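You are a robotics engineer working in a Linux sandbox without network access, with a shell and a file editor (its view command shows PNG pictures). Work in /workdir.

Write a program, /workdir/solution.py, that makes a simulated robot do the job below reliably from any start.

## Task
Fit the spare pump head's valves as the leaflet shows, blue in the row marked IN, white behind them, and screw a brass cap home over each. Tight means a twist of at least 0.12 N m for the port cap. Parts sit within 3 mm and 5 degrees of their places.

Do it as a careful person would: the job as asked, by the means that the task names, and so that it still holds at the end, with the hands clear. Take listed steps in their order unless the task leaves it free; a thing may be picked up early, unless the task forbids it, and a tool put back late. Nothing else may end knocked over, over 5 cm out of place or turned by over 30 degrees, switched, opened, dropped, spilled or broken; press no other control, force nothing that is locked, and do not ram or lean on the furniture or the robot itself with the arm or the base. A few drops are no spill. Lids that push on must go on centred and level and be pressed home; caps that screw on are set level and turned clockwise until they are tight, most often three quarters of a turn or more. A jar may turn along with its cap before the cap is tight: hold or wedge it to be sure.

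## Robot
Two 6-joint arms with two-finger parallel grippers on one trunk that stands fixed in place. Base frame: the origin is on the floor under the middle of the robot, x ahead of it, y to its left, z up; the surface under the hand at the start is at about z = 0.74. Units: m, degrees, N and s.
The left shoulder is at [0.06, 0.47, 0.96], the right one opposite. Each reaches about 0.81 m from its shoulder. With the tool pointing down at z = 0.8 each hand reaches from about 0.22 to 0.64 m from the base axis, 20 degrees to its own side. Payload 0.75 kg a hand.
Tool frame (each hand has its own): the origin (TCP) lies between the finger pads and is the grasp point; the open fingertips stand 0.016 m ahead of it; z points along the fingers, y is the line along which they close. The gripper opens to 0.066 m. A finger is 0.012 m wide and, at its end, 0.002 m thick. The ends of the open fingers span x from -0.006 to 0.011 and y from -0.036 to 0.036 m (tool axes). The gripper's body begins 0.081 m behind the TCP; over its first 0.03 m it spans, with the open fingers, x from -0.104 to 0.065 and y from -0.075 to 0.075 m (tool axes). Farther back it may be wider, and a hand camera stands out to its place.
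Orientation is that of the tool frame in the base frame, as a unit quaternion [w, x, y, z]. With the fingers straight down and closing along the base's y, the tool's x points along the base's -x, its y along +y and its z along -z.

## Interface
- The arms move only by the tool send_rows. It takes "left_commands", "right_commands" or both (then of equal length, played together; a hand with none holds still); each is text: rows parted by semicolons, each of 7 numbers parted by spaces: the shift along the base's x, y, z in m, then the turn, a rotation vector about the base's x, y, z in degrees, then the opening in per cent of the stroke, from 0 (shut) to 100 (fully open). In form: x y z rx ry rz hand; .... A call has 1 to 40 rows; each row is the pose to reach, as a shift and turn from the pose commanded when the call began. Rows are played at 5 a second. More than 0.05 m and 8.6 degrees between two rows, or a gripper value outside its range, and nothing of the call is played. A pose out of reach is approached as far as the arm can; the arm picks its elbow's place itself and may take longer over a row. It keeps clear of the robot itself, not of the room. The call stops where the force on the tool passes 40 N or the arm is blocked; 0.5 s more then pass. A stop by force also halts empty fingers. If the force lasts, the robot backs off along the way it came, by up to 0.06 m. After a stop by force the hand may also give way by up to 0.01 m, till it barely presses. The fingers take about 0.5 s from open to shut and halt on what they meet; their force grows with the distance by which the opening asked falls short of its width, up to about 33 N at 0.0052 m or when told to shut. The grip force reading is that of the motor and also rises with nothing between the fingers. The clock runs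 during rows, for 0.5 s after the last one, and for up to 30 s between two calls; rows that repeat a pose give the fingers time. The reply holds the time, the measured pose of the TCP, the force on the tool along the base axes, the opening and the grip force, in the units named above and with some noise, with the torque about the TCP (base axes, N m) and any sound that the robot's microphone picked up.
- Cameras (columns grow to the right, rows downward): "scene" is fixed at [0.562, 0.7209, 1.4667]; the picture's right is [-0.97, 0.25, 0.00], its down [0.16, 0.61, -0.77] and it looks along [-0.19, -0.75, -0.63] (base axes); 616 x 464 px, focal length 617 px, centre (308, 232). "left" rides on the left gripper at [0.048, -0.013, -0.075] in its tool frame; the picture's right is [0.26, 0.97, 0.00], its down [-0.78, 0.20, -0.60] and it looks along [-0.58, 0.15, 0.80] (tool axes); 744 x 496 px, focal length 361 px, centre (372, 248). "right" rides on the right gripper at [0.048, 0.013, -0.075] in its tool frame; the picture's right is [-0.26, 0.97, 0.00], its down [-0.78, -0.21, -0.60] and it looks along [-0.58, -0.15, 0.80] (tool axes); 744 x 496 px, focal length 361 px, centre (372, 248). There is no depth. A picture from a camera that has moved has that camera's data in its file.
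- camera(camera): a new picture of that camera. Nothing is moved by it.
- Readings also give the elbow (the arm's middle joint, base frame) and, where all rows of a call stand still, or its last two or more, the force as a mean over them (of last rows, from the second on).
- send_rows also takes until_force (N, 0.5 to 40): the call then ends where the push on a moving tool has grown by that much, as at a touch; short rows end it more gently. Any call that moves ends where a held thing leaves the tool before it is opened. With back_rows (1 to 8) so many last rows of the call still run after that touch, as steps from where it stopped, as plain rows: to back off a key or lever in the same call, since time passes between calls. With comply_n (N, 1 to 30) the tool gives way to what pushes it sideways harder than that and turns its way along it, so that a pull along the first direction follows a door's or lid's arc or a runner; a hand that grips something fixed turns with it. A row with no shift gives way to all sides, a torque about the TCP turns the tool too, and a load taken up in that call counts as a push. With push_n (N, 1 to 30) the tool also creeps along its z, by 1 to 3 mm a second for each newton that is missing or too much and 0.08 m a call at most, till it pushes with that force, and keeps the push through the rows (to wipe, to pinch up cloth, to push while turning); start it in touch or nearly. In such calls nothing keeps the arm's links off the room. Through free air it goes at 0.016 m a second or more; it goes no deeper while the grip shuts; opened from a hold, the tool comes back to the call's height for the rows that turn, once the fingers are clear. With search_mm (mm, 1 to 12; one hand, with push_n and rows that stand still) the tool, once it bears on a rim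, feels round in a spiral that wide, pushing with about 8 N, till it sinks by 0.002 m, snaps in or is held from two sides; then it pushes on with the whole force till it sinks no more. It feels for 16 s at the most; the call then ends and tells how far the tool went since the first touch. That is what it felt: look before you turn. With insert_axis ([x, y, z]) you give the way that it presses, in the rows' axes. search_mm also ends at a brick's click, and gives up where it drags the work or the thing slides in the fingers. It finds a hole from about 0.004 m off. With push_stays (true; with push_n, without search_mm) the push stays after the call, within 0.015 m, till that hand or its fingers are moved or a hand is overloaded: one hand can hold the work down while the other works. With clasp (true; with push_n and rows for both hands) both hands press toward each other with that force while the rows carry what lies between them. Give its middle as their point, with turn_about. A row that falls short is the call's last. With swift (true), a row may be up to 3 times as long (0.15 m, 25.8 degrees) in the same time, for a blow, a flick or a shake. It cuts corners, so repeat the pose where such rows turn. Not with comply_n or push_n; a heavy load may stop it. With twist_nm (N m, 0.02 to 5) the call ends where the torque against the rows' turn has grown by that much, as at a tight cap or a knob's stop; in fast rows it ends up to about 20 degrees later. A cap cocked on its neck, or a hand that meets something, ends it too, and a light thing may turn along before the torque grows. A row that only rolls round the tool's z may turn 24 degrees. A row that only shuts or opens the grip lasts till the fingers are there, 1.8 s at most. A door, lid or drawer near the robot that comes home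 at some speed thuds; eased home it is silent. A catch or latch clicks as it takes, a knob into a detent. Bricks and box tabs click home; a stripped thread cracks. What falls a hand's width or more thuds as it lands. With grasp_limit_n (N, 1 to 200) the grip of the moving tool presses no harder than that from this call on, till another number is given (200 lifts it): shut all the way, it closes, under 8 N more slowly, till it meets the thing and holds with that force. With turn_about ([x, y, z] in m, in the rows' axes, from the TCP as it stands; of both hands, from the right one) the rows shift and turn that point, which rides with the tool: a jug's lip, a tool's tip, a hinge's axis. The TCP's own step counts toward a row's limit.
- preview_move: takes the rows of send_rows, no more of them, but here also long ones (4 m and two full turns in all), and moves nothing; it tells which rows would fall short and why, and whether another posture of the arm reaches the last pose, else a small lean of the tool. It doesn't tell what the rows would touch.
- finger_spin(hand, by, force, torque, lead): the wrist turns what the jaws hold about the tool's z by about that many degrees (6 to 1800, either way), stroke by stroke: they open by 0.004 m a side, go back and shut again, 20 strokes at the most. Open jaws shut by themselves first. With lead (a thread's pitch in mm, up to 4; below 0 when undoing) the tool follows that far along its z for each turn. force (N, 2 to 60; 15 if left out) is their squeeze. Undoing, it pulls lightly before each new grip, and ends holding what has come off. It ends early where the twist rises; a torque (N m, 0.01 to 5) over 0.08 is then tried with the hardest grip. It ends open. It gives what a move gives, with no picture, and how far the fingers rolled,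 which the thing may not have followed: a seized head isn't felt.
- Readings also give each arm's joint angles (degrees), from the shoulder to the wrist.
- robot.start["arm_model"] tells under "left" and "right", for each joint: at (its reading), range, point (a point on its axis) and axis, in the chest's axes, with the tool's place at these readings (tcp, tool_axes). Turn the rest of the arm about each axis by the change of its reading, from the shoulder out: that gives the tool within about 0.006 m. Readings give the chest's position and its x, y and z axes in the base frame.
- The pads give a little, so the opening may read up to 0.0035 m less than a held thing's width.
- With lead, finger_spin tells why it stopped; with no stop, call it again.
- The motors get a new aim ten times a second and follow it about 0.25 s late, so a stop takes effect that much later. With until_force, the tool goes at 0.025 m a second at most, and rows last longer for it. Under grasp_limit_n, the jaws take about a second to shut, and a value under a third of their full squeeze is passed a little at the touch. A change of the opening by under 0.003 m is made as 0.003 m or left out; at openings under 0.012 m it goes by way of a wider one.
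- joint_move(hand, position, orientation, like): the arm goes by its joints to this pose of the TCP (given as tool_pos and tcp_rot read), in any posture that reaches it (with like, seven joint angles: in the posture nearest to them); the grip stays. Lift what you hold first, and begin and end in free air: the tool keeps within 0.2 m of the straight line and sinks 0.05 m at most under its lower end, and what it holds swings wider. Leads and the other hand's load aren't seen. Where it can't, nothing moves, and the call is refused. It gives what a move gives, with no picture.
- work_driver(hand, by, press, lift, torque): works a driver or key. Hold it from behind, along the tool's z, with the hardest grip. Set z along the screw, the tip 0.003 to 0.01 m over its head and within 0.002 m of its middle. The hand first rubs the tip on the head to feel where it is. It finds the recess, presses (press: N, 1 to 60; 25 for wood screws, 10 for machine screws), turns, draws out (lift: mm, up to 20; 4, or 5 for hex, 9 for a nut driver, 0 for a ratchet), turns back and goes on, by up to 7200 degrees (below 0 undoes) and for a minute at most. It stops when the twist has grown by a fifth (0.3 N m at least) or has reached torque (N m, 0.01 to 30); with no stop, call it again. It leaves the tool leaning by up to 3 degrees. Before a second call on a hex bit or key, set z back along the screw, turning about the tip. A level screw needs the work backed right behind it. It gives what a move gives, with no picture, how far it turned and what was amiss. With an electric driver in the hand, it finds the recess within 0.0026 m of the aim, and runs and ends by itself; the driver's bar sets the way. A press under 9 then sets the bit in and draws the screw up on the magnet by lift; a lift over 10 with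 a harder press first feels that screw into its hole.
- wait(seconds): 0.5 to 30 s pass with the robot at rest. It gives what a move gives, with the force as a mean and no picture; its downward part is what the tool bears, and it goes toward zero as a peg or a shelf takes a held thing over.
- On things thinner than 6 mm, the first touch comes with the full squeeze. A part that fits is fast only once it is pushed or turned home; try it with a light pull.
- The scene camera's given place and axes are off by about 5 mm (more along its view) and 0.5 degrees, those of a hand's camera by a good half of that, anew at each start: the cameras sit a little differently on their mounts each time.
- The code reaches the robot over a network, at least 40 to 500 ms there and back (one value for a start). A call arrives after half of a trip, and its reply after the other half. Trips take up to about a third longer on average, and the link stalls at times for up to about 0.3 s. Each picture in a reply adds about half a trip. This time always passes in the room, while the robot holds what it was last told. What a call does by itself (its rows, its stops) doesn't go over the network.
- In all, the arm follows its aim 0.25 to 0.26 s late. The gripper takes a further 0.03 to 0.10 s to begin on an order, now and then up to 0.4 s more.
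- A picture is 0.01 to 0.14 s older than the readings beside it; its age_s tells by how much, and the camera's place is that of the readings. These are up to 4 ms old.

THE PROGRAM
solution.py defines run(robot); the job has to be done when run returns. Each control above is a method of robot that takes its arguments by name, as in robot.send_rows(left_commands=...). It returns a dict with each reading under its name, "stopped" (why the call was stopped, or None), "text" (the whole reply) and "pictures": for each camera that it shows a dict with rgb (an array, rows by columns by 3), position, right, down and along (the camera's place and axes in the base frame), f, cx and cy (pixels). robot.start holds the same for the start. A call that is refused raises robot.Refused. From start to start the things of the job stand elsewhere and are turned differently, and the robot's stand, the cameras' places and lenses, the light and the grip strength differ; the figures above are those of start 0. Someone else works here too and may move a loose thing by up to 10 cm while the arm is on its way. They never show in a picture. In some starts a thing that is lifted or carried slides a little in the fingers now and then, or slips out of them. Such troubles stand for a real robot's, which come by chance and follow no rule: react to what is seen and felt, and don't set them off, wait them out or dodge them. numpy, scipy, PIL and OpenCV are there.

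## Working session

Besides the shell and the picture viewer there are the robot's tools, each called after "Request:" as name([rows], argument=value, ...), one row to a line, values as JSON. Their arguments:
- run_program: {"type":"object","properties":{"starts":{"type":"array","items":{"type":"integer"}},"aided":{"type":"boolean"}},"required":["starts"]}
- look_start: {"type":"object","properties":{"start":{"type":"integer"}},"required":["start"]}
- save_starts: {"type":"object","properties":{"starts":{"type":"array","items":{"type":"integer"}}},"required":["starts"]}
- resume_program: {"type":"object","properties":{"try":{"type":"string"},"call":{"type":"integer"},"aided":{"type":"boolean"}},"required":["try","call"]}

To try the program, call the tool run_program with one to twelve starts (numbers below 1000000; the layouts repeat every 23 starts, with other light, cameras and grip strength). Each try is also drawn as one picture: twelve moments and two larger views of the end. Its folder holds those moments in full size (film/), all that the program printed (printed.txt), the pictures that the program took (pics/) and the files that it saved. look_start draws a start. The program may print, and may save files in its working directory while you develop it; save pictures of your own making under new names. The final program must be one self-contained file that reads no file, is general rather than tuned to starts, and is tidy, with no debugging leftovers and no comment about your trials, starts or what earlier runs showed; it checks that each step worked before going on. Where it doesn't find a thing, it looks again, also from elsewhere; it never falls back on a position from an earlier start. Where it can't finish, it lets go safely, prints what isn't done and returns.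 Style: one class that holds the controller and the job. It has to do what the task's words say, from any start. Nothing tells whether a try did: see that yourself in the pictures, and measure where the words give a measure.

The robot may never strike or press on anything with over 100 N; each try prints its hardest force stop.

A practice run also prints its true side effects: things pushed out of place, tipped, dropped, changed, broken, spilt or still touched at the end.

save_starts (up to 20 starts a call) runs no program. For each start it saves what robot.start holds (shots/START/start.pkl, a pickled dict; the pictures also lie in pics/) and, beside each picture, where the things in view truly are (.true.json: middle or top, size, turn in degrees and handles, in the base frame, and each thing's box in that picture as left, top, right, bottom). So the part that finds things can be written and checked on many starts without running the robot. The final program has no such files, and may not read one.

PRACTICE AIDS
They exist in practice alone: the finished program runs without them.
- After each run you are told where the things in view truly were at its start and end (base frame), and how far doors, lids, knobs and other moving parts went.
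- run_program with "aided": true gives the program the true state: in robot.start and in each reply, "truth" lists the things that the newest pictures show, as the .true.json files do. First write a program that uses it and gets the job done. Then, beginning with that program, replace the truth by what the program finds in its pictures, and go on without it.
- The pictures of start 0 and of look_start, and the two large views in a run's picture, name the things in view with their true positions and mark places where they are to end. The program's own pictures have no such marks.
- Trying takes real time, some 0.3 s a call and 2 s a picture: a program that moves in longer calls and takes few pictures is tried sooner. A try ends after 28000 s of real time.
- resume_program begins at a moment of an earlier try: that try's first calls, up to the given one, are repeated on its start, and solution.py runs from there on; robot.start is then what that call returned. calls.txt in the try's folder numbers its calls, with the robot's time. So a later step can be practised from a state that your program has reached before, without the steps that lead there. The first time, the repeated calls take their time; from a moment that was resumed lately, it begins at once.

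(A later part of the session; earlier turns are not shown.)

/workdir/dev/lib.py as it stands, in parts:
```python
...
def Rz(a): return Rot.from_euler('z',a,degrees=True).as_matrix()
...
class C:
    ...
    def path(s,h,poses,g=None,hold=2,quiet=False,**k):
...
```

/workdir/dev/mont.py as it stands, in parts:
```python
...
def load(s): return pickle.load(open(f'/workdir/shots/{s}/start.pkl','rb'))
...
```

View /workdir/view/a.png

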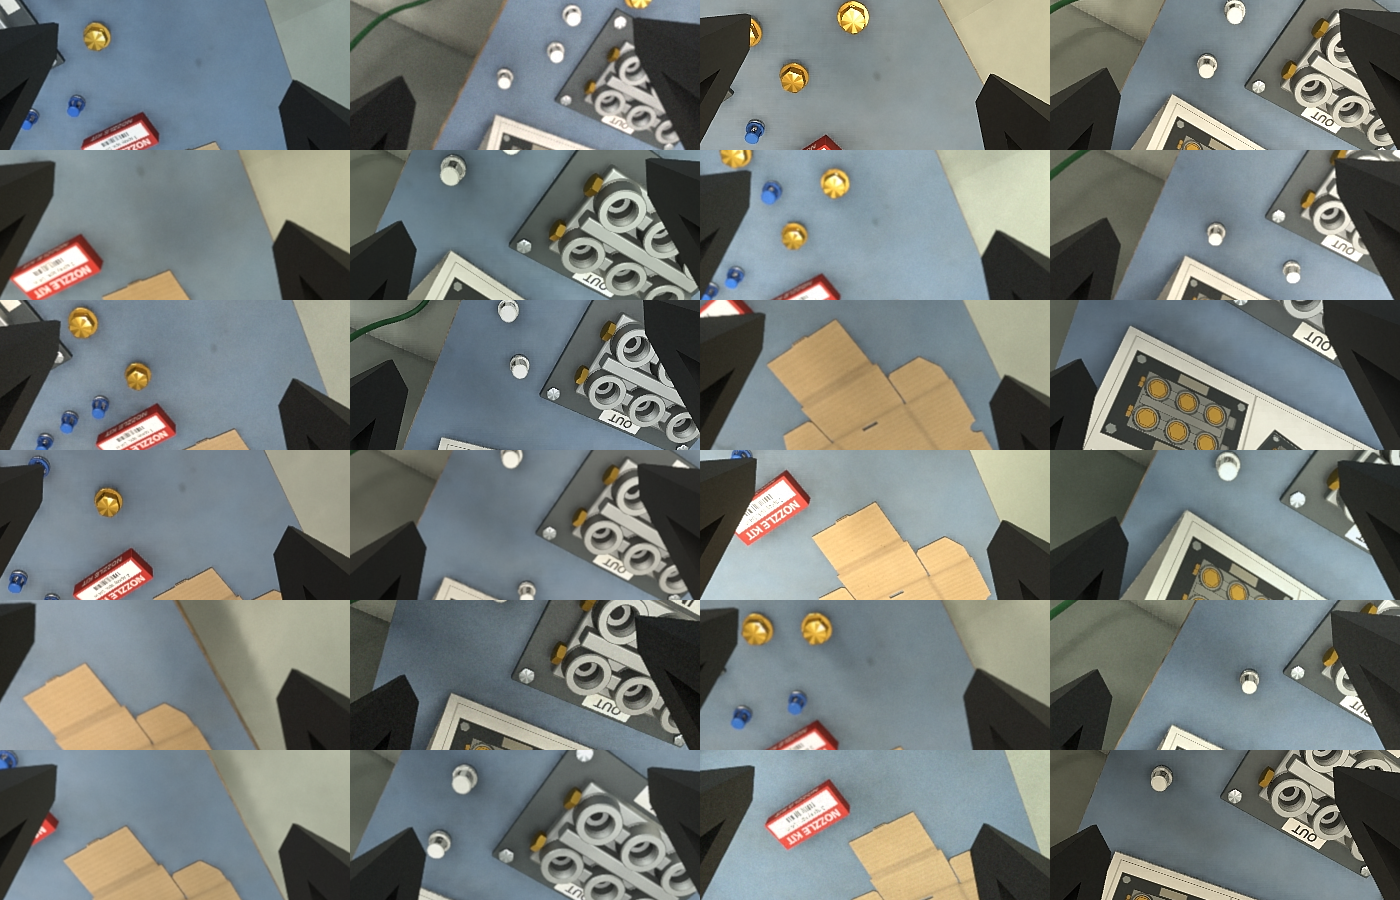

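```bash
cd /workdir; cat > dev/cal1.py <<'E'
import sys,cv2; sys.path.insert(0,'/workdir/dev')
from lib import *; from g1 import cam as loadcam
from scipy.optimize import least_squares
from scipy.ndimage import map_coordinates
np.set_printoptions(suppress=True,linewidth=200,precision=2)
L=[e for e in pickle.load(open('runs/005_start0/log.pkl','rb')) if e['kind']=='pic']
def camT(c): return np.array([c['right'],c['down'],c['along']]).T, np.array(c['position'])
RH=Rz(-135); H=np.array([0.503,0.021,0.74])
def proj(P,R,t,c):   # R,t camera in head frame (mm)
    q=(P-t)@R; return q[...,:2]/q[...,2:]*c['f']+[c['cx'],c['cy']]
def circ(x,y,z,r,n=48):
    a=np.arange(n)*2*np.pi/n; return np.c_[x+r*np.cos(a),y+r*np.sin(a),np.full(n,z)]
def draw(c,R,t,P,col=(0,255,0),sc=1):
    im=cv2.resize(c['rgb'],None,fx=sc,fy=sc,interpolation=cv2.INTER_CUBIC)
    q=(P-t)@R; uv=proj(P[q[:,2]>5],R,t,c)
    for u,v in uv*sc+(sc-1)/2:
        if abs(u)<5000 and abs(v)<5000: cv2.circle(im,(int(round(u)),int(round(v))),1,col,-1)
    return im[...,::-1]
if __name__=='__main__':
    P=np.vstack([circ(x,y,39,r) for x in(-47,0,47) for y in(-25,25) for r in (11.5,17)])
    ims=[]
    for i in (0,1,3,7,9,11,27,29,32):
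        c=L[i]['pic']; R,t=camT(c); R=RH.T@R; t=RH.T@(t-H)*1000
        ims.append(cv2.resize(draw(c,R,t,P),(600,400),interpolation=cv2.INTER_AREA))
    cv2.imwrite('view/a.png',np.vstack([np.hstack(ims[i:i+3]) for i in (0,3,6)]))
E
python3 dev/cal1.py
```

```text
(no output)
```

View /workdir/view/a.png

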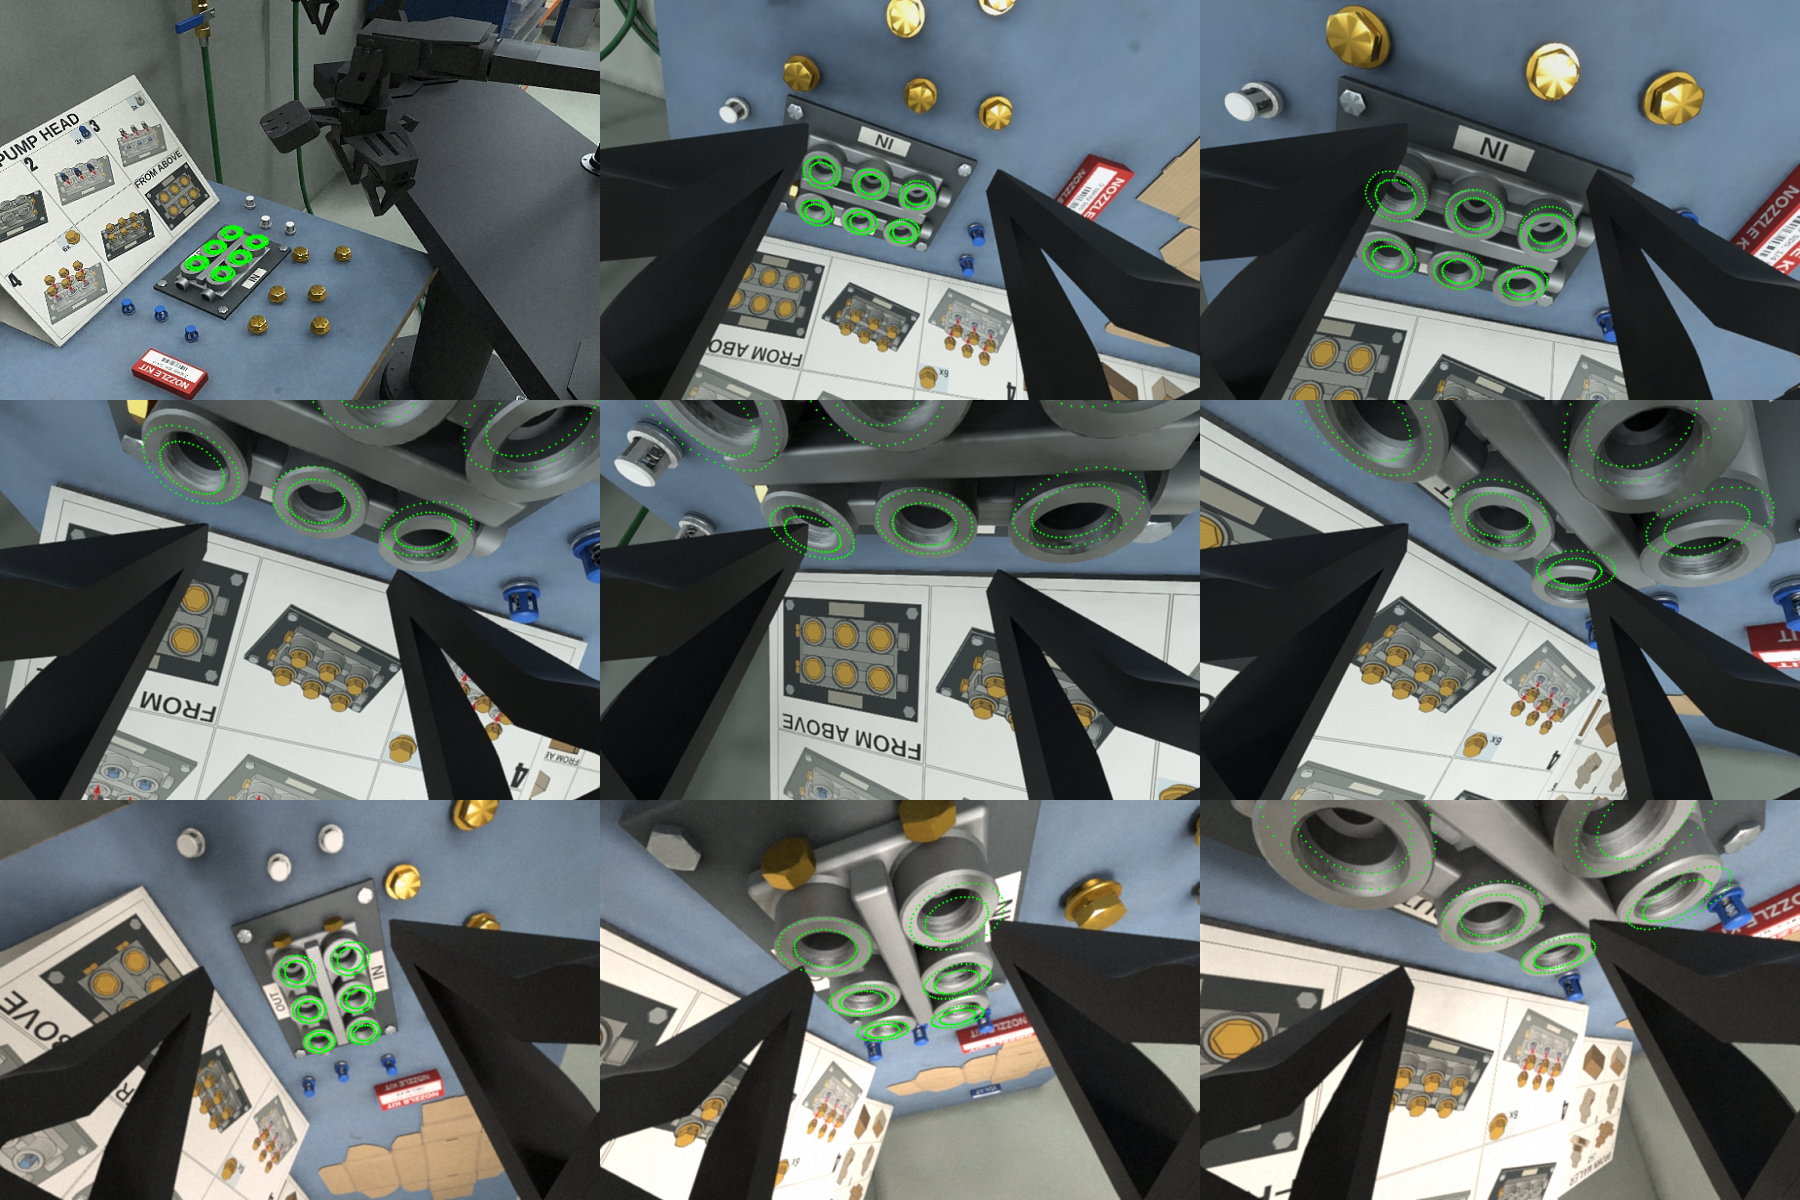

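```bash
cd /workdir; cat > dev/cal2.py <<'E'
import sys,cv2; sys.path.insert(0,'/workdir/dev')
from cal1 import *
G=dict(px=47,py=25,zr=39,ri=11.5,ro=16.6,ch=0.9,ax=96,ay=69,zp=6,lx=21,l0=47,l1=65,cx=0.,cy=0.)
def model(g):
    P=[];T=[];K=[]
    a=np.arange(40)*2*np.pi/40; u=np.c_[np.cos(a),np.sin(a),0*a]; t=np.c_[-np.sin(a),np.cos(a),0*a]
    for x in(-1,0,1):
        for y in(-1,1):
            c=np.array([x*g['px'],y*g['py'],g['zr']])
            for k,(r,dz) in enumerate([(g['ri'],0),(g['ro'],0),(g['ro']+g['ch'],-g['ch'])]):
                P.append(c+u*r+[0,0,dz]);T.append(t);K+= [k]*40
    def rect(x0,x1,y0,y1,z,k,n):
        C=np.array([[x0,y0,z],[x1,y0,z],[x1,y1,z],[x0,y1,z],[x0,y0,z]],float)
        for i in range(4):
            m=n[i%2]; s=((np.arange(m)+.5)/m*.9+.05)[:,None]; P.append(C[i]+(C[i+1]-C[i])*s); d=C[i+1]-C[i]; T.append(np.tile(d/np.linalg.norm(d),(m,1))); K.extend([k]*m)
    rect(g['cx']-g['ax'],g['cx']+g['ax'],g['cy']-g['ay'],g['cy']+g['ay'],g['zp'],3,(30,22))
    rect(-g['lx'],g['lx'],-g['l1'],-g['l0'],g['zp'],4,(14,7))
    rect(-g['lx'],g['lx'],g['l0'],g['l1'],g['zp'],4,(14,7))
    return np.vstack(P),np.vstack(T),np.array(K)
def visible(P,T,K,t,g):
    d=t-P; out=np.c_[T[:,1],-T[:,0]]; face=(d[:,:2]*out).sum(1)
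    ok=np.ones(len(P),bool)
    ok&=~((K==2)&(face+d[:,2]<0.15*np.linalg.norm(d,axis=1)))
    ok&=~((K==1)&(face+d[:,2]>0.15*np.linalg.norm(d,axis=1)))
    ok&=~((K==3)&(face>0))
    low=K>=3
    for z in np.linspace(g['zp']+1,g['zr'],12):
        q=P+d*((z-P[:,2])/d[:,2])[:,None]
        hit=(np.abs(q[:,0])<(86 if z<30 else 66))&(np.abs(q[:,1])<45)
        ok&=~(low&hit)
    return ok
def match(gray,dark,uv,n,reach):
    s=np.arange(-reach-1,reach+1.01,0.5); tt=np.c_[-n[:,1],n[:,0]]
    prof=0
    for k in(-2,-1,0,1,2):
        q=uv[:,None]+n[:,None]*s[None,:,None]+tt[:,None]*k
        prof=prof+cv2.remap(gray,q[...,0].astype('f4'),q[...,1].astype('f4'),cv2.INTER_LINEAR,borderMode=cv2.BORDER_REPLICATE)/5
    return s[1:-1],prof[:,2:]-prof[:,:-2]
def step(R,t,x): return R@Rot.from_rotvec(x[:3]).as_matrix(), t+x[3:]
def track(c,R,t,g,sig=(12,9,7,5,4,3,2,1.5,1,1,.8,.8),off=0.5):
    gray=np.log(cv2.GaussianBlur(c['rgb'].astype('f4').mean(2),(0,0),0.7)+15)
    dark=cv2.morphologyEx((cv2.GaussianBlur(c['rgb'].mean(2),(0,0),1)<48).astype('u1'),cv2.MORPH_OPEN,np.ones((1,1)))
    n_,lab=cv2.connectedComponents(dark); fm=np.isin(lab,[l for l in set(lab[-100:,:5].ravel())|set(lab[-100:,-5:].ravel())|set(lab[-3]) if l]).astype('u1')
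    if c['f']>400: fm*=0
    fm=cv2.dilate(fm,np.ones((9,9)))
    P,T,K=model(g); h,w=gray.shape; R0,t0=R,t
    for sg in sig:
        ok=visible(P,T,K,t,g)&(((P-t)@R)[:,2]>15); uv=proj(P,R,t,c)-off
        ok&=(uv[:,0]>3)&(uv[:,0]<w-4)&(uv[:,1]>3)&(uv[:,1]<h-4); i=np.where(ok)[0]
        i=i[fm[uv[i,1].astype(int),uv[i,0].astype(int)]==0]
        tt=proj(P[i]+T[i]*.01,R,t,c)-off-uv[i]; tt/=np.linalg.norm(tt,axis=1)[:,None]; n=np.c_[tt[:,1],-tt[:,0]]
        s,gr=match(gray,dark,uv[i],n,np.ceil(sg*2.5)); a=np.abs(gr)
        pk=(a[:,1:-1]>=a[:,2:])&(a[:,1:-1]>a[:,:-2]); pos=s[1:-1]+0.25*(a[:,:-2]-a[:,2:])/np.minimum(a[:,:-2]-2*a[:,1:-1]+a[:,2:],-1e-9)
        pos=np.where(pk,pos,0); st=np.where(pk,a[:,1:-1]**2/(a[:,1:-1]**2+0.04**2),0)
        J=np.array([((proj(P[i],*step(R,t,e*1e-5),c)-off-uv[i])*n).sum(1)/1e-5 for e in np.eye(6)]).T
        x=np.zeros(6)
        for _ in range(6):
            wk=st*np.exp(-.5*((pos-(J@x)[:,None])/sg)**2); W=wk.sum(1); r=(wk*pos).sum(1)/(W+1e-9); wt=W/(W+0.3)
            Lm=np.diag([1/.05**2]*3+[1/8.**2]*3)*sg**2*4
            e0=np.r_[Rot.from_matrix(R.T@R0).as_rotvec(),t0-t]
            x=np.linalg.solve(J.T@(J*wt[:,None])+Lm,J.T@(wt*r)+Lm@e0)
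        R,t=step(R,t,x)
    return R,t,dict(i=i,uv=uv[i]+n*r[:,None]+off,n=n,w=wt,res=r-J@x,gr=gr[:,len(s)//2])
if __name__=='__main__':
    poses=[]
    for e in L:
        R,t=camT(e['pic']); poses.append((RH.T@R,RH.T@(t-H)*1000))
    use=[i for i in range(len(L)) if i not in (17,18)]
    g=dict(G); keys=[k for k in g if k not in('px','zp')]
    for it in range(4):
        M={}
        for i in use:
            R,t,m=track(L[i]['pic'],*poses[i],g,**({} if it==0 else dict(sig=(4,3,2,1.5,1,1)))); poses[i]=(R,t); M[i]=m
        print([ (i,round(M[i]['w'].mean(),2)) for i in use])
        good=[i for i in use if M[i]['w'].mean()>0.5]
        def f(x):
            gg={**g,**dict(zip(keys,x))}; P=model(gg)[0]; out=[]
            for j,i in enumerate(good):
                m=M[i]; R,t=step(*poses[i],x[len(keys)+6*j:][:6]); out.append(((proj(P[m['i']],R,t,L[i]['pic'])-m['uv'])*m['n']).sum(1)*m['w'])
            return np.concatenate(out)
        r=least_squares(f,np.r_[[g[k] for k in keys],np.zeros(6*len(good))],loss='soft_l1',f_scale=.4,x_scale='jac',max_nfev=6)
        g.update(zip(keys,r.x)); print({k:round(float(v),2) for k,v in g.items()},np.std(r.fun))
        for j,i in enumerate(good): poses[i]=step(*poses[i],r.x[len(keys)+6*j:][:6])
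    pickle.dump((g,poses),open('dev/cal2.pkl','wb'))
    ims=[]
    for i in (1,3,6,9,11,22,27,29,32):
        c=L[i]['pic']; ims.append(cv2.resize(draw(c,*poses[i],model(g)[0][M[i]['i']]),(600,400),interpolation=cv2.INTER_AREA))
    cv2.imwrite('view/a.png',np.vstack([np.hstack(ims[i:i+3]) for i in (0,3,6)]))
E
time python3 dev/cal2.py
```

```text
[(0, np.float64(0.7)), (1, np.float64(0.38)), (2, np.float64(0.38)), (3, np.float64(0.36)), (4, np.float64(0.37)), (5, np.float64(0.39)), (6, np.float64(0.33)), (7, np.float64(0.35)), (8, np.float64(0.36)), (9, np.float64(0.33)), (10, np.float64(0.32)), (11, np.float64(0.33)), (12, np.float64(0.31)), (13, np.float64(0.34)), (14, np.float64(0.33)), (15, np.float64(0.27)), (16, np.float64(0.31)), (19, np.float64(0.33)), (20, np.float64(0.42)), (21, np.float64(0.31)), (22, np.float64(0.32)), (23, np.float64(0.32)), (24, np.float64(0.32)), (25, np.float64(0.32)), (26, np.float64(0.32)), (27, np.float64(0.44)), (28, np.float64(0.51)), (29, np.float64(0.46)), (30, np.float64(0.42)), (31, np.float64(0.39)), (32, np.float64(0.33)), (33, np.float64(0.41)), (34, np.float64(0.32)), (35, np.float64(0.41)), (36, np.float64(0.51))]
{'px': 47.0, 'py': 24.41, 'zr': 36.75, 'ri': 11.68, 'ro': 17.17, 'ch': 0.53, 'ax': 94.98, 'ay': 67.05, 'zp': 6.0, 'lx': 20.94, 'l0': 47.81, 'l1': 64.22, 'cx': 0.45, 'cy': -0.35} 0.2689605652913325
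[(0, np.float64(0.73)), (1, np.float64(0.46)), (2, np.float64(0.44)), (3, np.float64(0.42)), (4, np.float64(0.44)), (5, np.float64(0.44)), (6, np.float64(0.36)), (7, np.float64(0.39)), (8, np.float64(0.41)), (9, np.float64(0.36)), (10, np.float64(0.38)), (11, np.float64(0.39)), (12, np.float64(0.33)), (13, np.float64(0.39)), (14, np.float64(0.37)), (15, np.float64(0.31)), (16, np.float64(0.35)), (19, np.float64(0.35)), (20, np.float64(0.44)), (21, np.float64(0.36)), (22, np.float64(0.36)), (23, np.float64(0.37)), (24, np.float64(0.38)), (25, np.float64(0.35)), (26, np.float64(0.36)), (27, np.float64(0.49)), (28, np.float64(0.63)), (29, np.float64(0.6)), (30, np.float64(0.59)), (31, np.float64(0.45)), (32, np.float64(0.35)), (33, np.float64(0.57)), (34, np.float64(0.38)), (35, np.float64(0.57)), (36, np.float64(0.63))]
{'px': 47.0, 'py': 24.37, 'zr': 37.31, 'ri': 11.82, 'ro': 17.4, 'ch': 0.31, 'ax': 95.18, 'ay': 67.31, 'zp': 6.0, 'lx': 20.69, 'l0': 47.6, 'l1': 64.64, 'cx': -0.0, 'cy': -0.16} 0.3041591289664957
[(0, np.float64(0.73)), (1, np.float64(0.47)), (2, np.float64(0.45)), (3, np.float64(0.43)), (4, np.float64(0.45)), (5, np.float64(0.43)), (6, np.float64(0.35)), (7, np.float64(0.39)), (8, np.float64(0.41)), (9, np.float64(0.36)), (10, np.float64(0.37)), (11, np.float64(0.39)), (12, np.float64(0.34)), (13, np.float64(0.4)), (14, np.float64(0.36)), (15, np.float64(0.3)), (16, np.float64(0.35)), (19, np.float64(0.37)), (20, np.float64(0.56)), (21, np.float64(0.36)), (22, np.float64(0.37)), (23, np.float64(0.38)), (24, np.float64(0.38)), (25, np.float64(0.37)), (26, np.float64(0.38)), (27, np.float64(0.5)), (28, np.float64(0.63)), (29, np.float64(0.63)), (30, np.float64(0.62)), (31, np.float64(0.61)), (32, np.float64(0.39)), (33, np.float64(0.59)), (34, np.float64(0.38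)), (35, np.float64(0.6)), (36, np.float64(0.63))]
{'px': 47.0, 'py': 24.4, 'zr': 37.61, 'ri': 11.99, 'ro': 17.64, 'ch': 0.08, 'ax': 95.1, 'ay': 67.65, 'zp': 6.0, 'lx': 20.68, 'l0': 48.03, 'l1': 64.96, 'cx': 0.13, 'cy': -0.1} 0.2965253173803865
[(0, np.float64(0.73)), (1, np.float64(0.47)), (2, np.float64(0.45)), (3, np.float64(0.43)), (4, np.float64(0.45)), (5, np.float64(0.43)), (6, np.float64(0.35)), (7, np.float64(0.39)), (8, np.float64(0.4)), (9, np.float64(0.39)), (10, np.float64(0.37)), (11, np.float64(0.38)), (12, np.float64(0.33)), (13, np.float64(0.39)), (14, np.float64(0.37)), (15, np.float64(0.31)), (16, np.float64(0.35)), (19, np.float64(0.36)), (20, np.float64(0.62)), (21, np.float64(0.36)), (22, np.float64(0.38)), (23, np.float64(0.4)), (24, np.float64(0.36)), (25, np.float64(0.36)), (26, np.float64(0.38)), (27, np.float64(0.49)), (28, np.float64(0.62)), (29, np.float64(0.65)), (30, np.float64(0.64)), (31, np.float64(0.64)), (32, np.float64(0.39)), (33, np.float64(0.62)), (34, np.float64(0.38)), (35, np.float64(0.61)), (36, np.float64(0.63))]
{'px': 47.0, 'py': 24.45, 'zr': 37.84, 'ri': 12.1, 'ro': 17.7, 'ch': 0.03, 'ax': 95.26, 'ay': 67.89, 'zp': 6.0, 'lx': 20.8, 'l0': 48.18, 'l1': 65.19, 'cx': 0.02, 'cy': -0.1} 0.2856365574983129
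real	0m25.314s
user	0m23.726s
sys	0m0.548s
```

View /workdir/view/a.png

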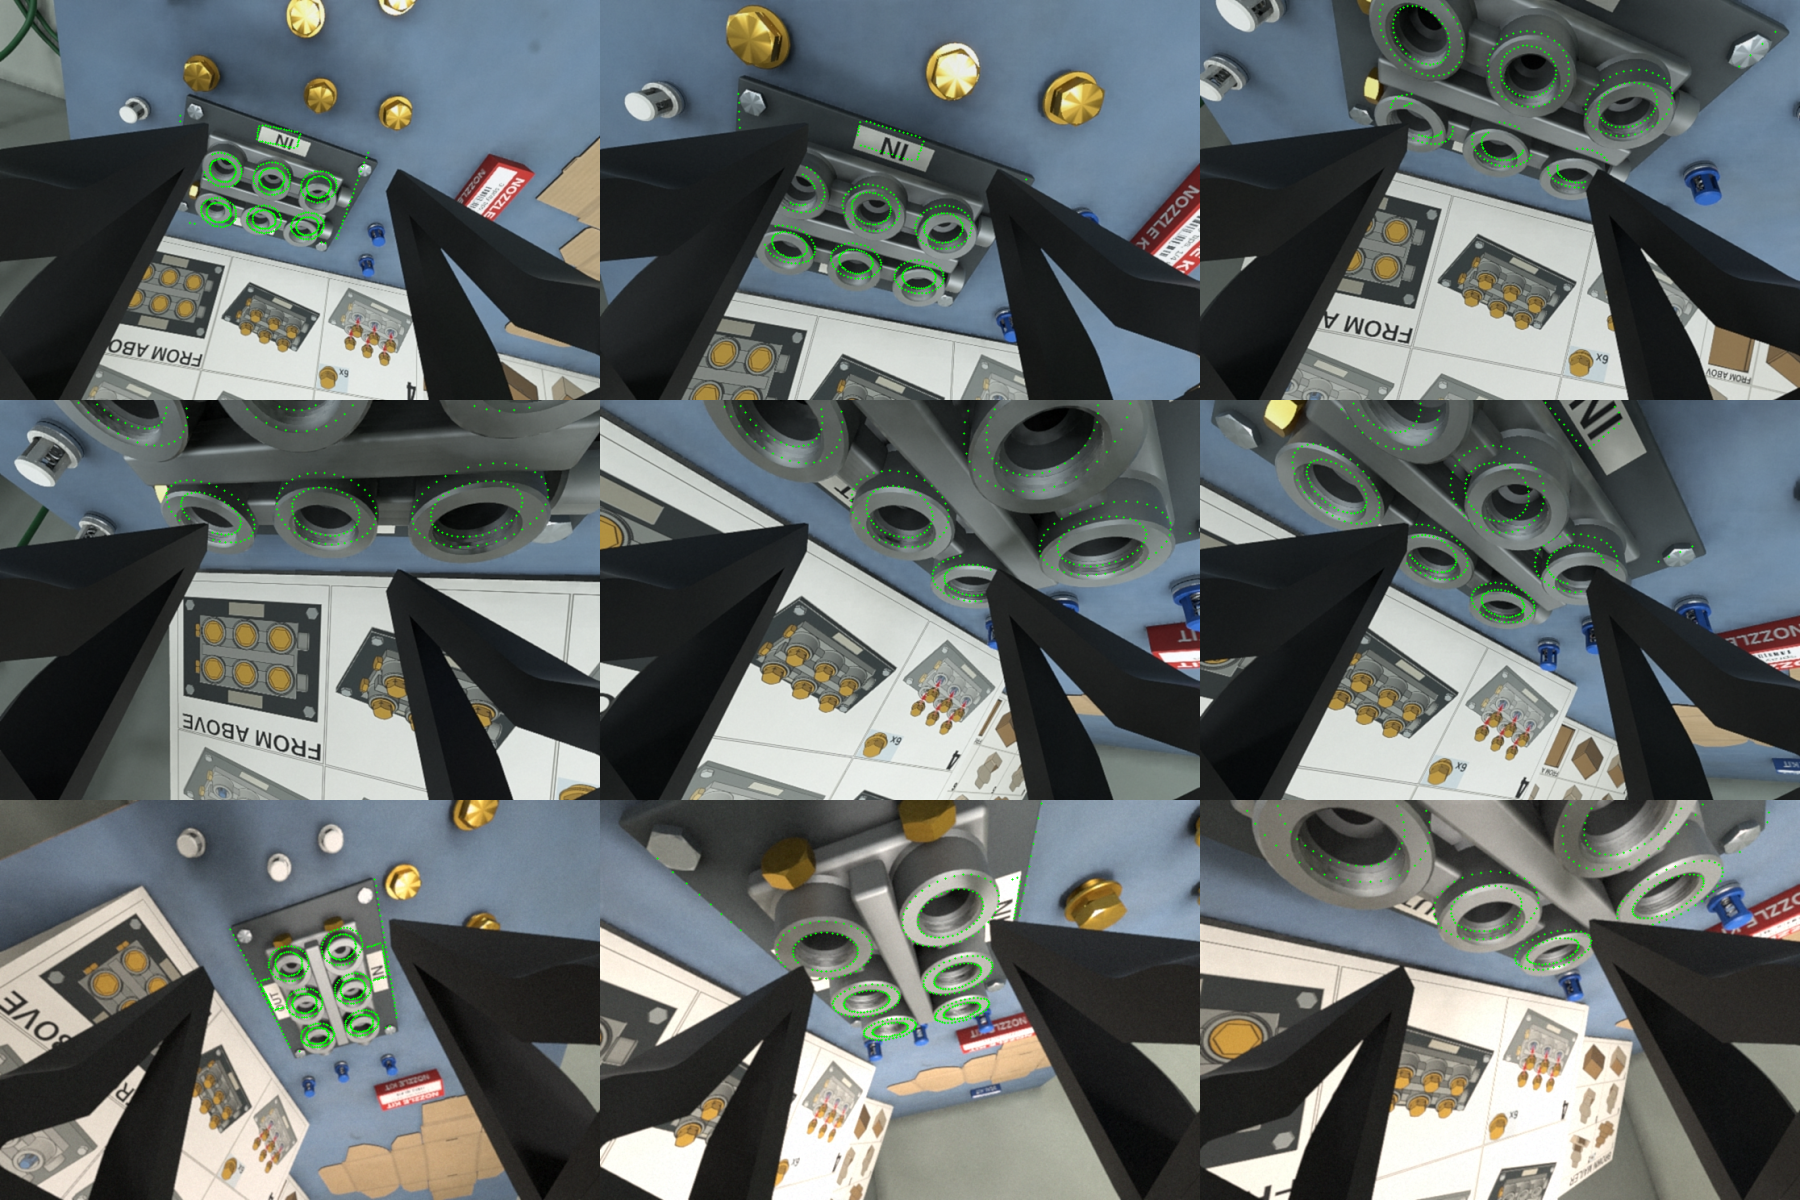

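```bash
cd /workdir; cat > dev/cal3.py <<'E'
import sys,cv2,itertools; sys.path.insert(0,'/workdir/dev')
from cal2 import *
from scipy import ndimage
def fmask(c):
    dark=(cv2.GaussianBlur(c['rgb'].mean(2),(0,0),1)<48).astype('u1')
    n_,lab=cv2.connectedComponents(dark); fm=np.isin(lab,[l for l in set(lab[-100:,:5].ravel())|set(lab[-100:,-5:].ravel())|set(lab[-3]) if l]).astype('u1')
    return cv2.dilate(fm,np.ones((9,9)))*(c['f']<400)
def search(c,R,t,g,reach=45):
    gray=np.log(cv2.GaussianBlur(c['rgb'].astype('f4').mean(2),(0,0),1.0)+15); fm=fmask(c)
    gx=cv2.Sobel(gray,-1,1,0)/8; gy=cv2.Sobel(gray,-1,0,1)/8; m=np.hypot(gx,gy)+1e-6; ang=np.arctan2(gy,gx)
    E=[cv2.GaussianBlur(cv2.dilate((m*m/(m*m+.015**2)*np.cos(ang-k*np.pi/12)**8*(fm==0)).astype('f4'),np.ones((3,3))),(0,0),1.0) for k in range(12)]
    E=np.array([e-cv2.GaussianBlur(e,(0,0),8) for e in E]); pad=reach+60; E=np.pad(E,((0,0),(pad,pad),(pad,pad)))
    P,T,K=model(g); h,w=gray.shape
    def pts(R,t):
        ok=visible(P,T,K,t,g)&(((P-t)@R)[:,2]>15); uv=proj(P,R,t,c)-.5; tt=proj(P+T*.01,R,t,c)-.5-uv
        ok&=(uv[:,0]>-50)&(uv[:,0]<w+50)&(uv[:,1]>-50)&(uv[:,1]<h+50)
        return ok,np.round(uv).astype(int)+pad,np.round(np.arctan2(-tt[:,0],tt[:,1])/np.pi*12).astype(int)%12
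    ok,uv,k=pts(R,t); cands=[]
    for j in range(6):
        i=np.where(ok&(np.arange(len(P))//120==j))[0]
        if len(i)<30: continue
        S=sum(E[k[a],uv[a,1]-reach:uv[a,1]+reach+1,uv[a,0]-reach:uv[a,0]+reach+1] for a in i)
        yy,xx=np.where(S==ndimage.maximum_filter(S,9)); o=np.argsort(-S[yy,xx])[:3]; C=P[i].mean(0)
        cands+=[(j,C,np.array([xx[a]-reach,yy[a]-reach])) for a in o]
    hyp=[]; Lm=np.diag([1/.05**2]*3+[1/6.**2]*3)*4
    Js=[np.array([(proj(C,*step(R,t,e*1e-5),c)-proj(C,R,t,c))/1e-5 for e in np.eye(6)]).T for _,C,_ in cands]
    for n in (1,2,3):
      for cb in itertools.combinations(range(len(cands)),n):
        if len({cands[a][0] for a in cb})<n: continue
        J=np.vstack([Js[a] for a in cb]); d=np.concatenate([cands[a][2] for a in cb]); x=np.linalg.solve(J.T@J+Lm,J.T@d)
        cost=x@Lm@x/4+((J@x-d)**2).sum()/4
        if cost>25: continue
        ok,uv,k=pts(*step(R,t,x)); hyp.append((E[k[ok],uv[ok,1],uv[ok,0]].sum()-cost*.5,x))
    hyp.sort(key=lambda a:-a[0])
    res=[track(c,*step(R,t,x),g,sig=(2.5,2,1.5,1,1,.8)) for _,x in hyp[:4]]
    return max(res,key=lambda r:r[2]['w'].sum())
if __name__=='__main__':
    poses=[]
    for e in L:
        R,t=camT(e['pic']); poses.append((RH.T@R,RH.T@(t-H)*1000))
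    use=list(range(len(L)))
    g=dict(pickle.load(open('dev/cal2.pkl','rb'))[0]); g.update(ro=17.3,ch=.7,cx=0,cy=0,ri=12.2,zr=38.5); keys=[k for k in g if k not in('px','zp','cx','cy')]
    for it in range(4):
        M={}
        for i in use:
            R,t,m=search(L[i]['pic'],*poses[i],g) if it in(0,2) else track(L[i]['pic'],*poses[i],g,sig=(3,2,1.5,1,1)); poses[i]=(R,t); M[i]=m
        print([int(M[i]['w'].mean()*100) for i in use])
        good=[i for i in use if M[i]['w'].mean()>0.5 and i]
        def f(x):
            gg={**g,**dict(zip(keys,x))}; P=model(gg)[0]; out=[]
            for j,i in enumerate(good):
                m=M[i]; R,t=step(*poses[i],x[len(keys)+6*j:][:6]); out.append(((proj(P[m['i']],R,t,L[i]['pic'])-m['uv'])*m['n']).sum(1)*m['w'])
            return np.concatenate(out)
        r=least_squares(f,np.r_[[g[k] for k in keys],np.zeros(6*len(good))],loss='soft_l1',f_scale=.4,x_scale='jac',max_nfev=6)
        g.update(zip(keys,r.x)); print({k:round(float(v),2) for k,v in g.items()},np.std(r.fun))
        for j,i in enumerate(good): poses[i]=step(*poses[i],r.x[len(keys)+6*j:][:6])
    pickle.dump((g,poses),open('dev/cal3.pkl','wb'))
    ims=[]
    for i in (1,3,6,9,11,22,27,29,32):
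        c=L[i]['pic']; ims.append(cv2.resize(draw(c,*poses[i],model(g)[0][M[i]['i']]),(600,400),interpolation=cv2.INTER_AREA))
    cv2.imwrite('view/a.png',np.vstack([np.hstack(ims[i:i+3]) for i in (0,3,6)]))
    for i in use:
        R,t=camT(L[i]['pic']); Rt,tt=RH@poses[i][0],RH@poses[i][1]/1000+H
        D=Rt@R.T; 
        if i: 
            p=np.array(L[i]['st'][L[i]['cam']+'_tool_pos']); print(i,L[i]['cam'],L[i]['tag'],'rot',rv(D),'tcp',(tt+D@(p-t)-p)*1000)
E
time python3 dev/cal3.py
```

```text
[70, 64, 61, 57, 56, 60, 58, 51, 49, 50, 47, 50, 50, 48, 46, 50, 48, 50, 50, 53, 52, 51, 52, 54, 52, 51, 50, 60, 59, 56, 56, 55, 50, 52, 52, 51, 59]
{'px': 47.0, 'py': 24.45, 'zr': 37.9, 'ri': 12.21, 'ro': 17.49, 'ch': 0.42, 'ax': 95.4, 'ay': 67.79, 'zp': 6.0, 'lx': 20.59, 'l0': 48.46, 'l1': 65.05, 'cx': 0.0, 'cy': 0.0} 0.27230174574764815
[72, 67, 65, 61, 60, 63, 64, 60, 58, 57, 57, 58, 57, 60, 55, 58, 57, 57, 58, 60, 61, 60, 61, 61, 60, 60, 61, 63, 62, 63, 62, 62, 58, 59, 62, 58, 62]
{'px': 47.0, 'py': 24.47, 'zr': 37.47, 'ri': 12.23, 'ro': 17.64, 'ch': 0.12, 'ax': 95.33, 'ay': 67.69, 'zp': 6.0, 'lx': 20.46, 'l0': 48.67, 'l1': 64.9, 'cx': 0.0, 'cy': 0.0} 0.30301148967372693
[69, 61, 58, 58, 57, 60, 62, 61, 60, 59, 60, 60, 60, 63, 59, 60, 60, 62, 62, 62, 62, 60, 62, 62, 61, 61, 62, 57, 57, 63, 62, 63, 60, 61, 62, 59, 59]
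{'px': 47.0, 'py': 24.47, 'zr': 37.45, 'ri': 12.25, 'ro': 17.62, 'ch': 0.06, 'ax': 95.36, 'ay': 67.69, 'zp': 6.0, 'lx': 20.39, 'l0': 48.72, 'l1': 64.89, 'cx': 0.0, 'cy': 0.0} 0.24534338634541428
[71, 64, 61, 60, 60, 62, 64, 64, 63, 62, 64, 63, 64, 66, 63, 64, 64, 66, 65, 65, 64, 62, 64, 64, 64, 63, 64, 61, 60, 64, 64, 65, 62, 64, 64, 62, 61]
{'px': 47.0, 'py': 24.48, 'zr': 37.42, 'ri': 12.25, 'ro': 17.61, 'ch': 0.05, 'ax': 95.34, 'ay': 67.67, 'zp': 6.0, 'lx': 20.33, 'l0': 48.73, 'l1': 64.87, 'cx': 0.0, 'cy': 0.0} 0.2731503183634118
1 left ((0, -130, 200), -45, 0) rot [-1.49  0.74  4.28] tcp [-1.44 -4.75 -9.27]
2 left ((0, -100, 150), -45, 0) rot [-1.61  0.63  4.38] tcp [-1.97 -3.5  -8.35]
3 left ((0, -80, 110), -45, -5) rot [-1.36  0.53  4.28] tcp [-1.86 -3.1  -7.12]
4 left ((-40, -80, 120), -80, 0) rot [-1.52  0.33  4.46] tcp [-2.09 -2.75 -6.95]
5 left ((40, -90, 120), -10, 0) rot [-1.31  0.5   4.51] tcp [-0.88 -4.08 -7.27]
6 left ((0, -20, 100), -45, 20) rot [-2.28  1.36  4.37] tcp [-0.82 -1.61 -6.31]
7 left ((0, 25, 85), -45, 30) rot [-2.57  1.84  4.19] tcp [-0.08 -0.34 -5.31]
8 left ((0, 25, 70), -45, 30) rot [-2.61  1.84  4.19] tcp [-0.13  0.16 -5.07]
9 left ((0, 25, 70), -75, 30) rot [-1.91  2.1   4.33] tcp [ 0.75  0.1  -3.92]
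10 left ((0, 25, 70), -45, 30) rot [-2.6   1.89  4.2 ] tcp [-0.02  0.08 -4.84]
11 left ((0, 25, 70), -15, 30) rot [-3.09  1.38  3.8 ] tcp [-1.   -0.55 -7.12]
12 left ((0, 25, 70), -45, 30) rot [-2.53  1.78  4.29] tcp [-0.58 -0.13 -4.41]
13 left ((47, 25, 70), -45, 30) rot [-2.57  1.94  4.15] tcp [ 0.68  0.41 -5.38]
14 left ((0, 25, 70), -45, 30) rot [-2.61  1.8   4.21] tcp [ 0.04 -0.06 -4.87]
15 left ((-47, 25, 70), -45, 30) rot [-2.79  1.71  4.23] tcp [-0.26 -0.54 -4.88]
16 left ((0, 25, 70), -45, 30) rot [-2.67  1.8   4.21] tcp [-0.02 -0.33 -4.84]
17 left ((0, 25, 70), -45, 40) rot [-2.9   2.01  4.12] tcp [ 1.55  1.18 -4.31]
18 left ((0, -25, 70), -45, 30) rot [-2.83  2.04  4.18] tcp [ 1.33  1.04 -4.8 ]
19 left ((0, 25, 70), -45, 30) rot [-2.69  1.88  4.19] tcp [-0.16  0.09 -5.43]
20 left ((0, -25, 70), -45, 20) rot [-2.27  1.47  4.46] tcp [-0.35 -1.25 -5.22]
21 left ((0, -25, 70), -75, 20) rot [-1.84  1.59  4.55] tcp [ 0.23 -0.93 -5.01]
22 left ((0, -25, 70), -15, 20) rot [-2.63  1.15  4.18] tcp [-1.13 -1.55 -7.19]
23 left g60 rot [-2.66  1.13  4.19] tcp [-1.08 -1.55 -7.17]
24 left g35 rot [-2.67  1.14  4.2 ] tcp [-0.97 -1.77 -7.04]
25 left g20 rot [-2.68  1.13  4.19] tcp [-0.98 -1.7  -7.01]
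26 left g0 rot [-2.67  1.12  4.2 ] tcp [-1.33 -1.75 -7.08]
27 right ((130, 0, 200), 45, 0) rot [ 2.23  0.66 -2.91] tcp [-2.38  2.84 -7.75]
28 right ((100, 0, 130), 45, 0) rot [ 2.16  0.78 -3.05] tcp [-2.65  2.16 -4.43]
29 right ((47, 0, 90), 48, 30) rot [ 2.48  1.55 -3.37] tcp [-0.43 -0.04 -0.82]
30 right ((47, 25, 70), 48, 30) rot [ 2.59  1.57 -3.36] tcp [-0.6  -0.35 -0.85]
31 right ((0, 25, 70), 48, 35) rot [ 2.77  1.77 -3.08] tcp [-1.17 -1.4  -0.49]
32 right ((0, 25, 70), 18, 35) rot [ 3.21  1.57 -2.67] tcp [-3.03 -0.3  -2.77]
33 right ((0, 25, 70), 48, 35) rot [ 2.68  1.71 -3.14] tcp [-0.9  -1.13  0.15]
34 right ((0, 25, 70), 68, 35) rot [ 2.29  1.87 -3.22] tcp [-0.28 -1.85  0.47]
35 right ((0, 25, 70), 48, 35) rot [ 2.68  1.75 -3.15] tcp [-1.09 -1.41 -0.16]
36 right ((100, 0, 130), 45, 0) rot [ 2.04  0.83 -3.14] tcp [-2.78  2.26 -3.82]
real	2m14.044s
user	2m15.176s
sys	0m1.826s
```

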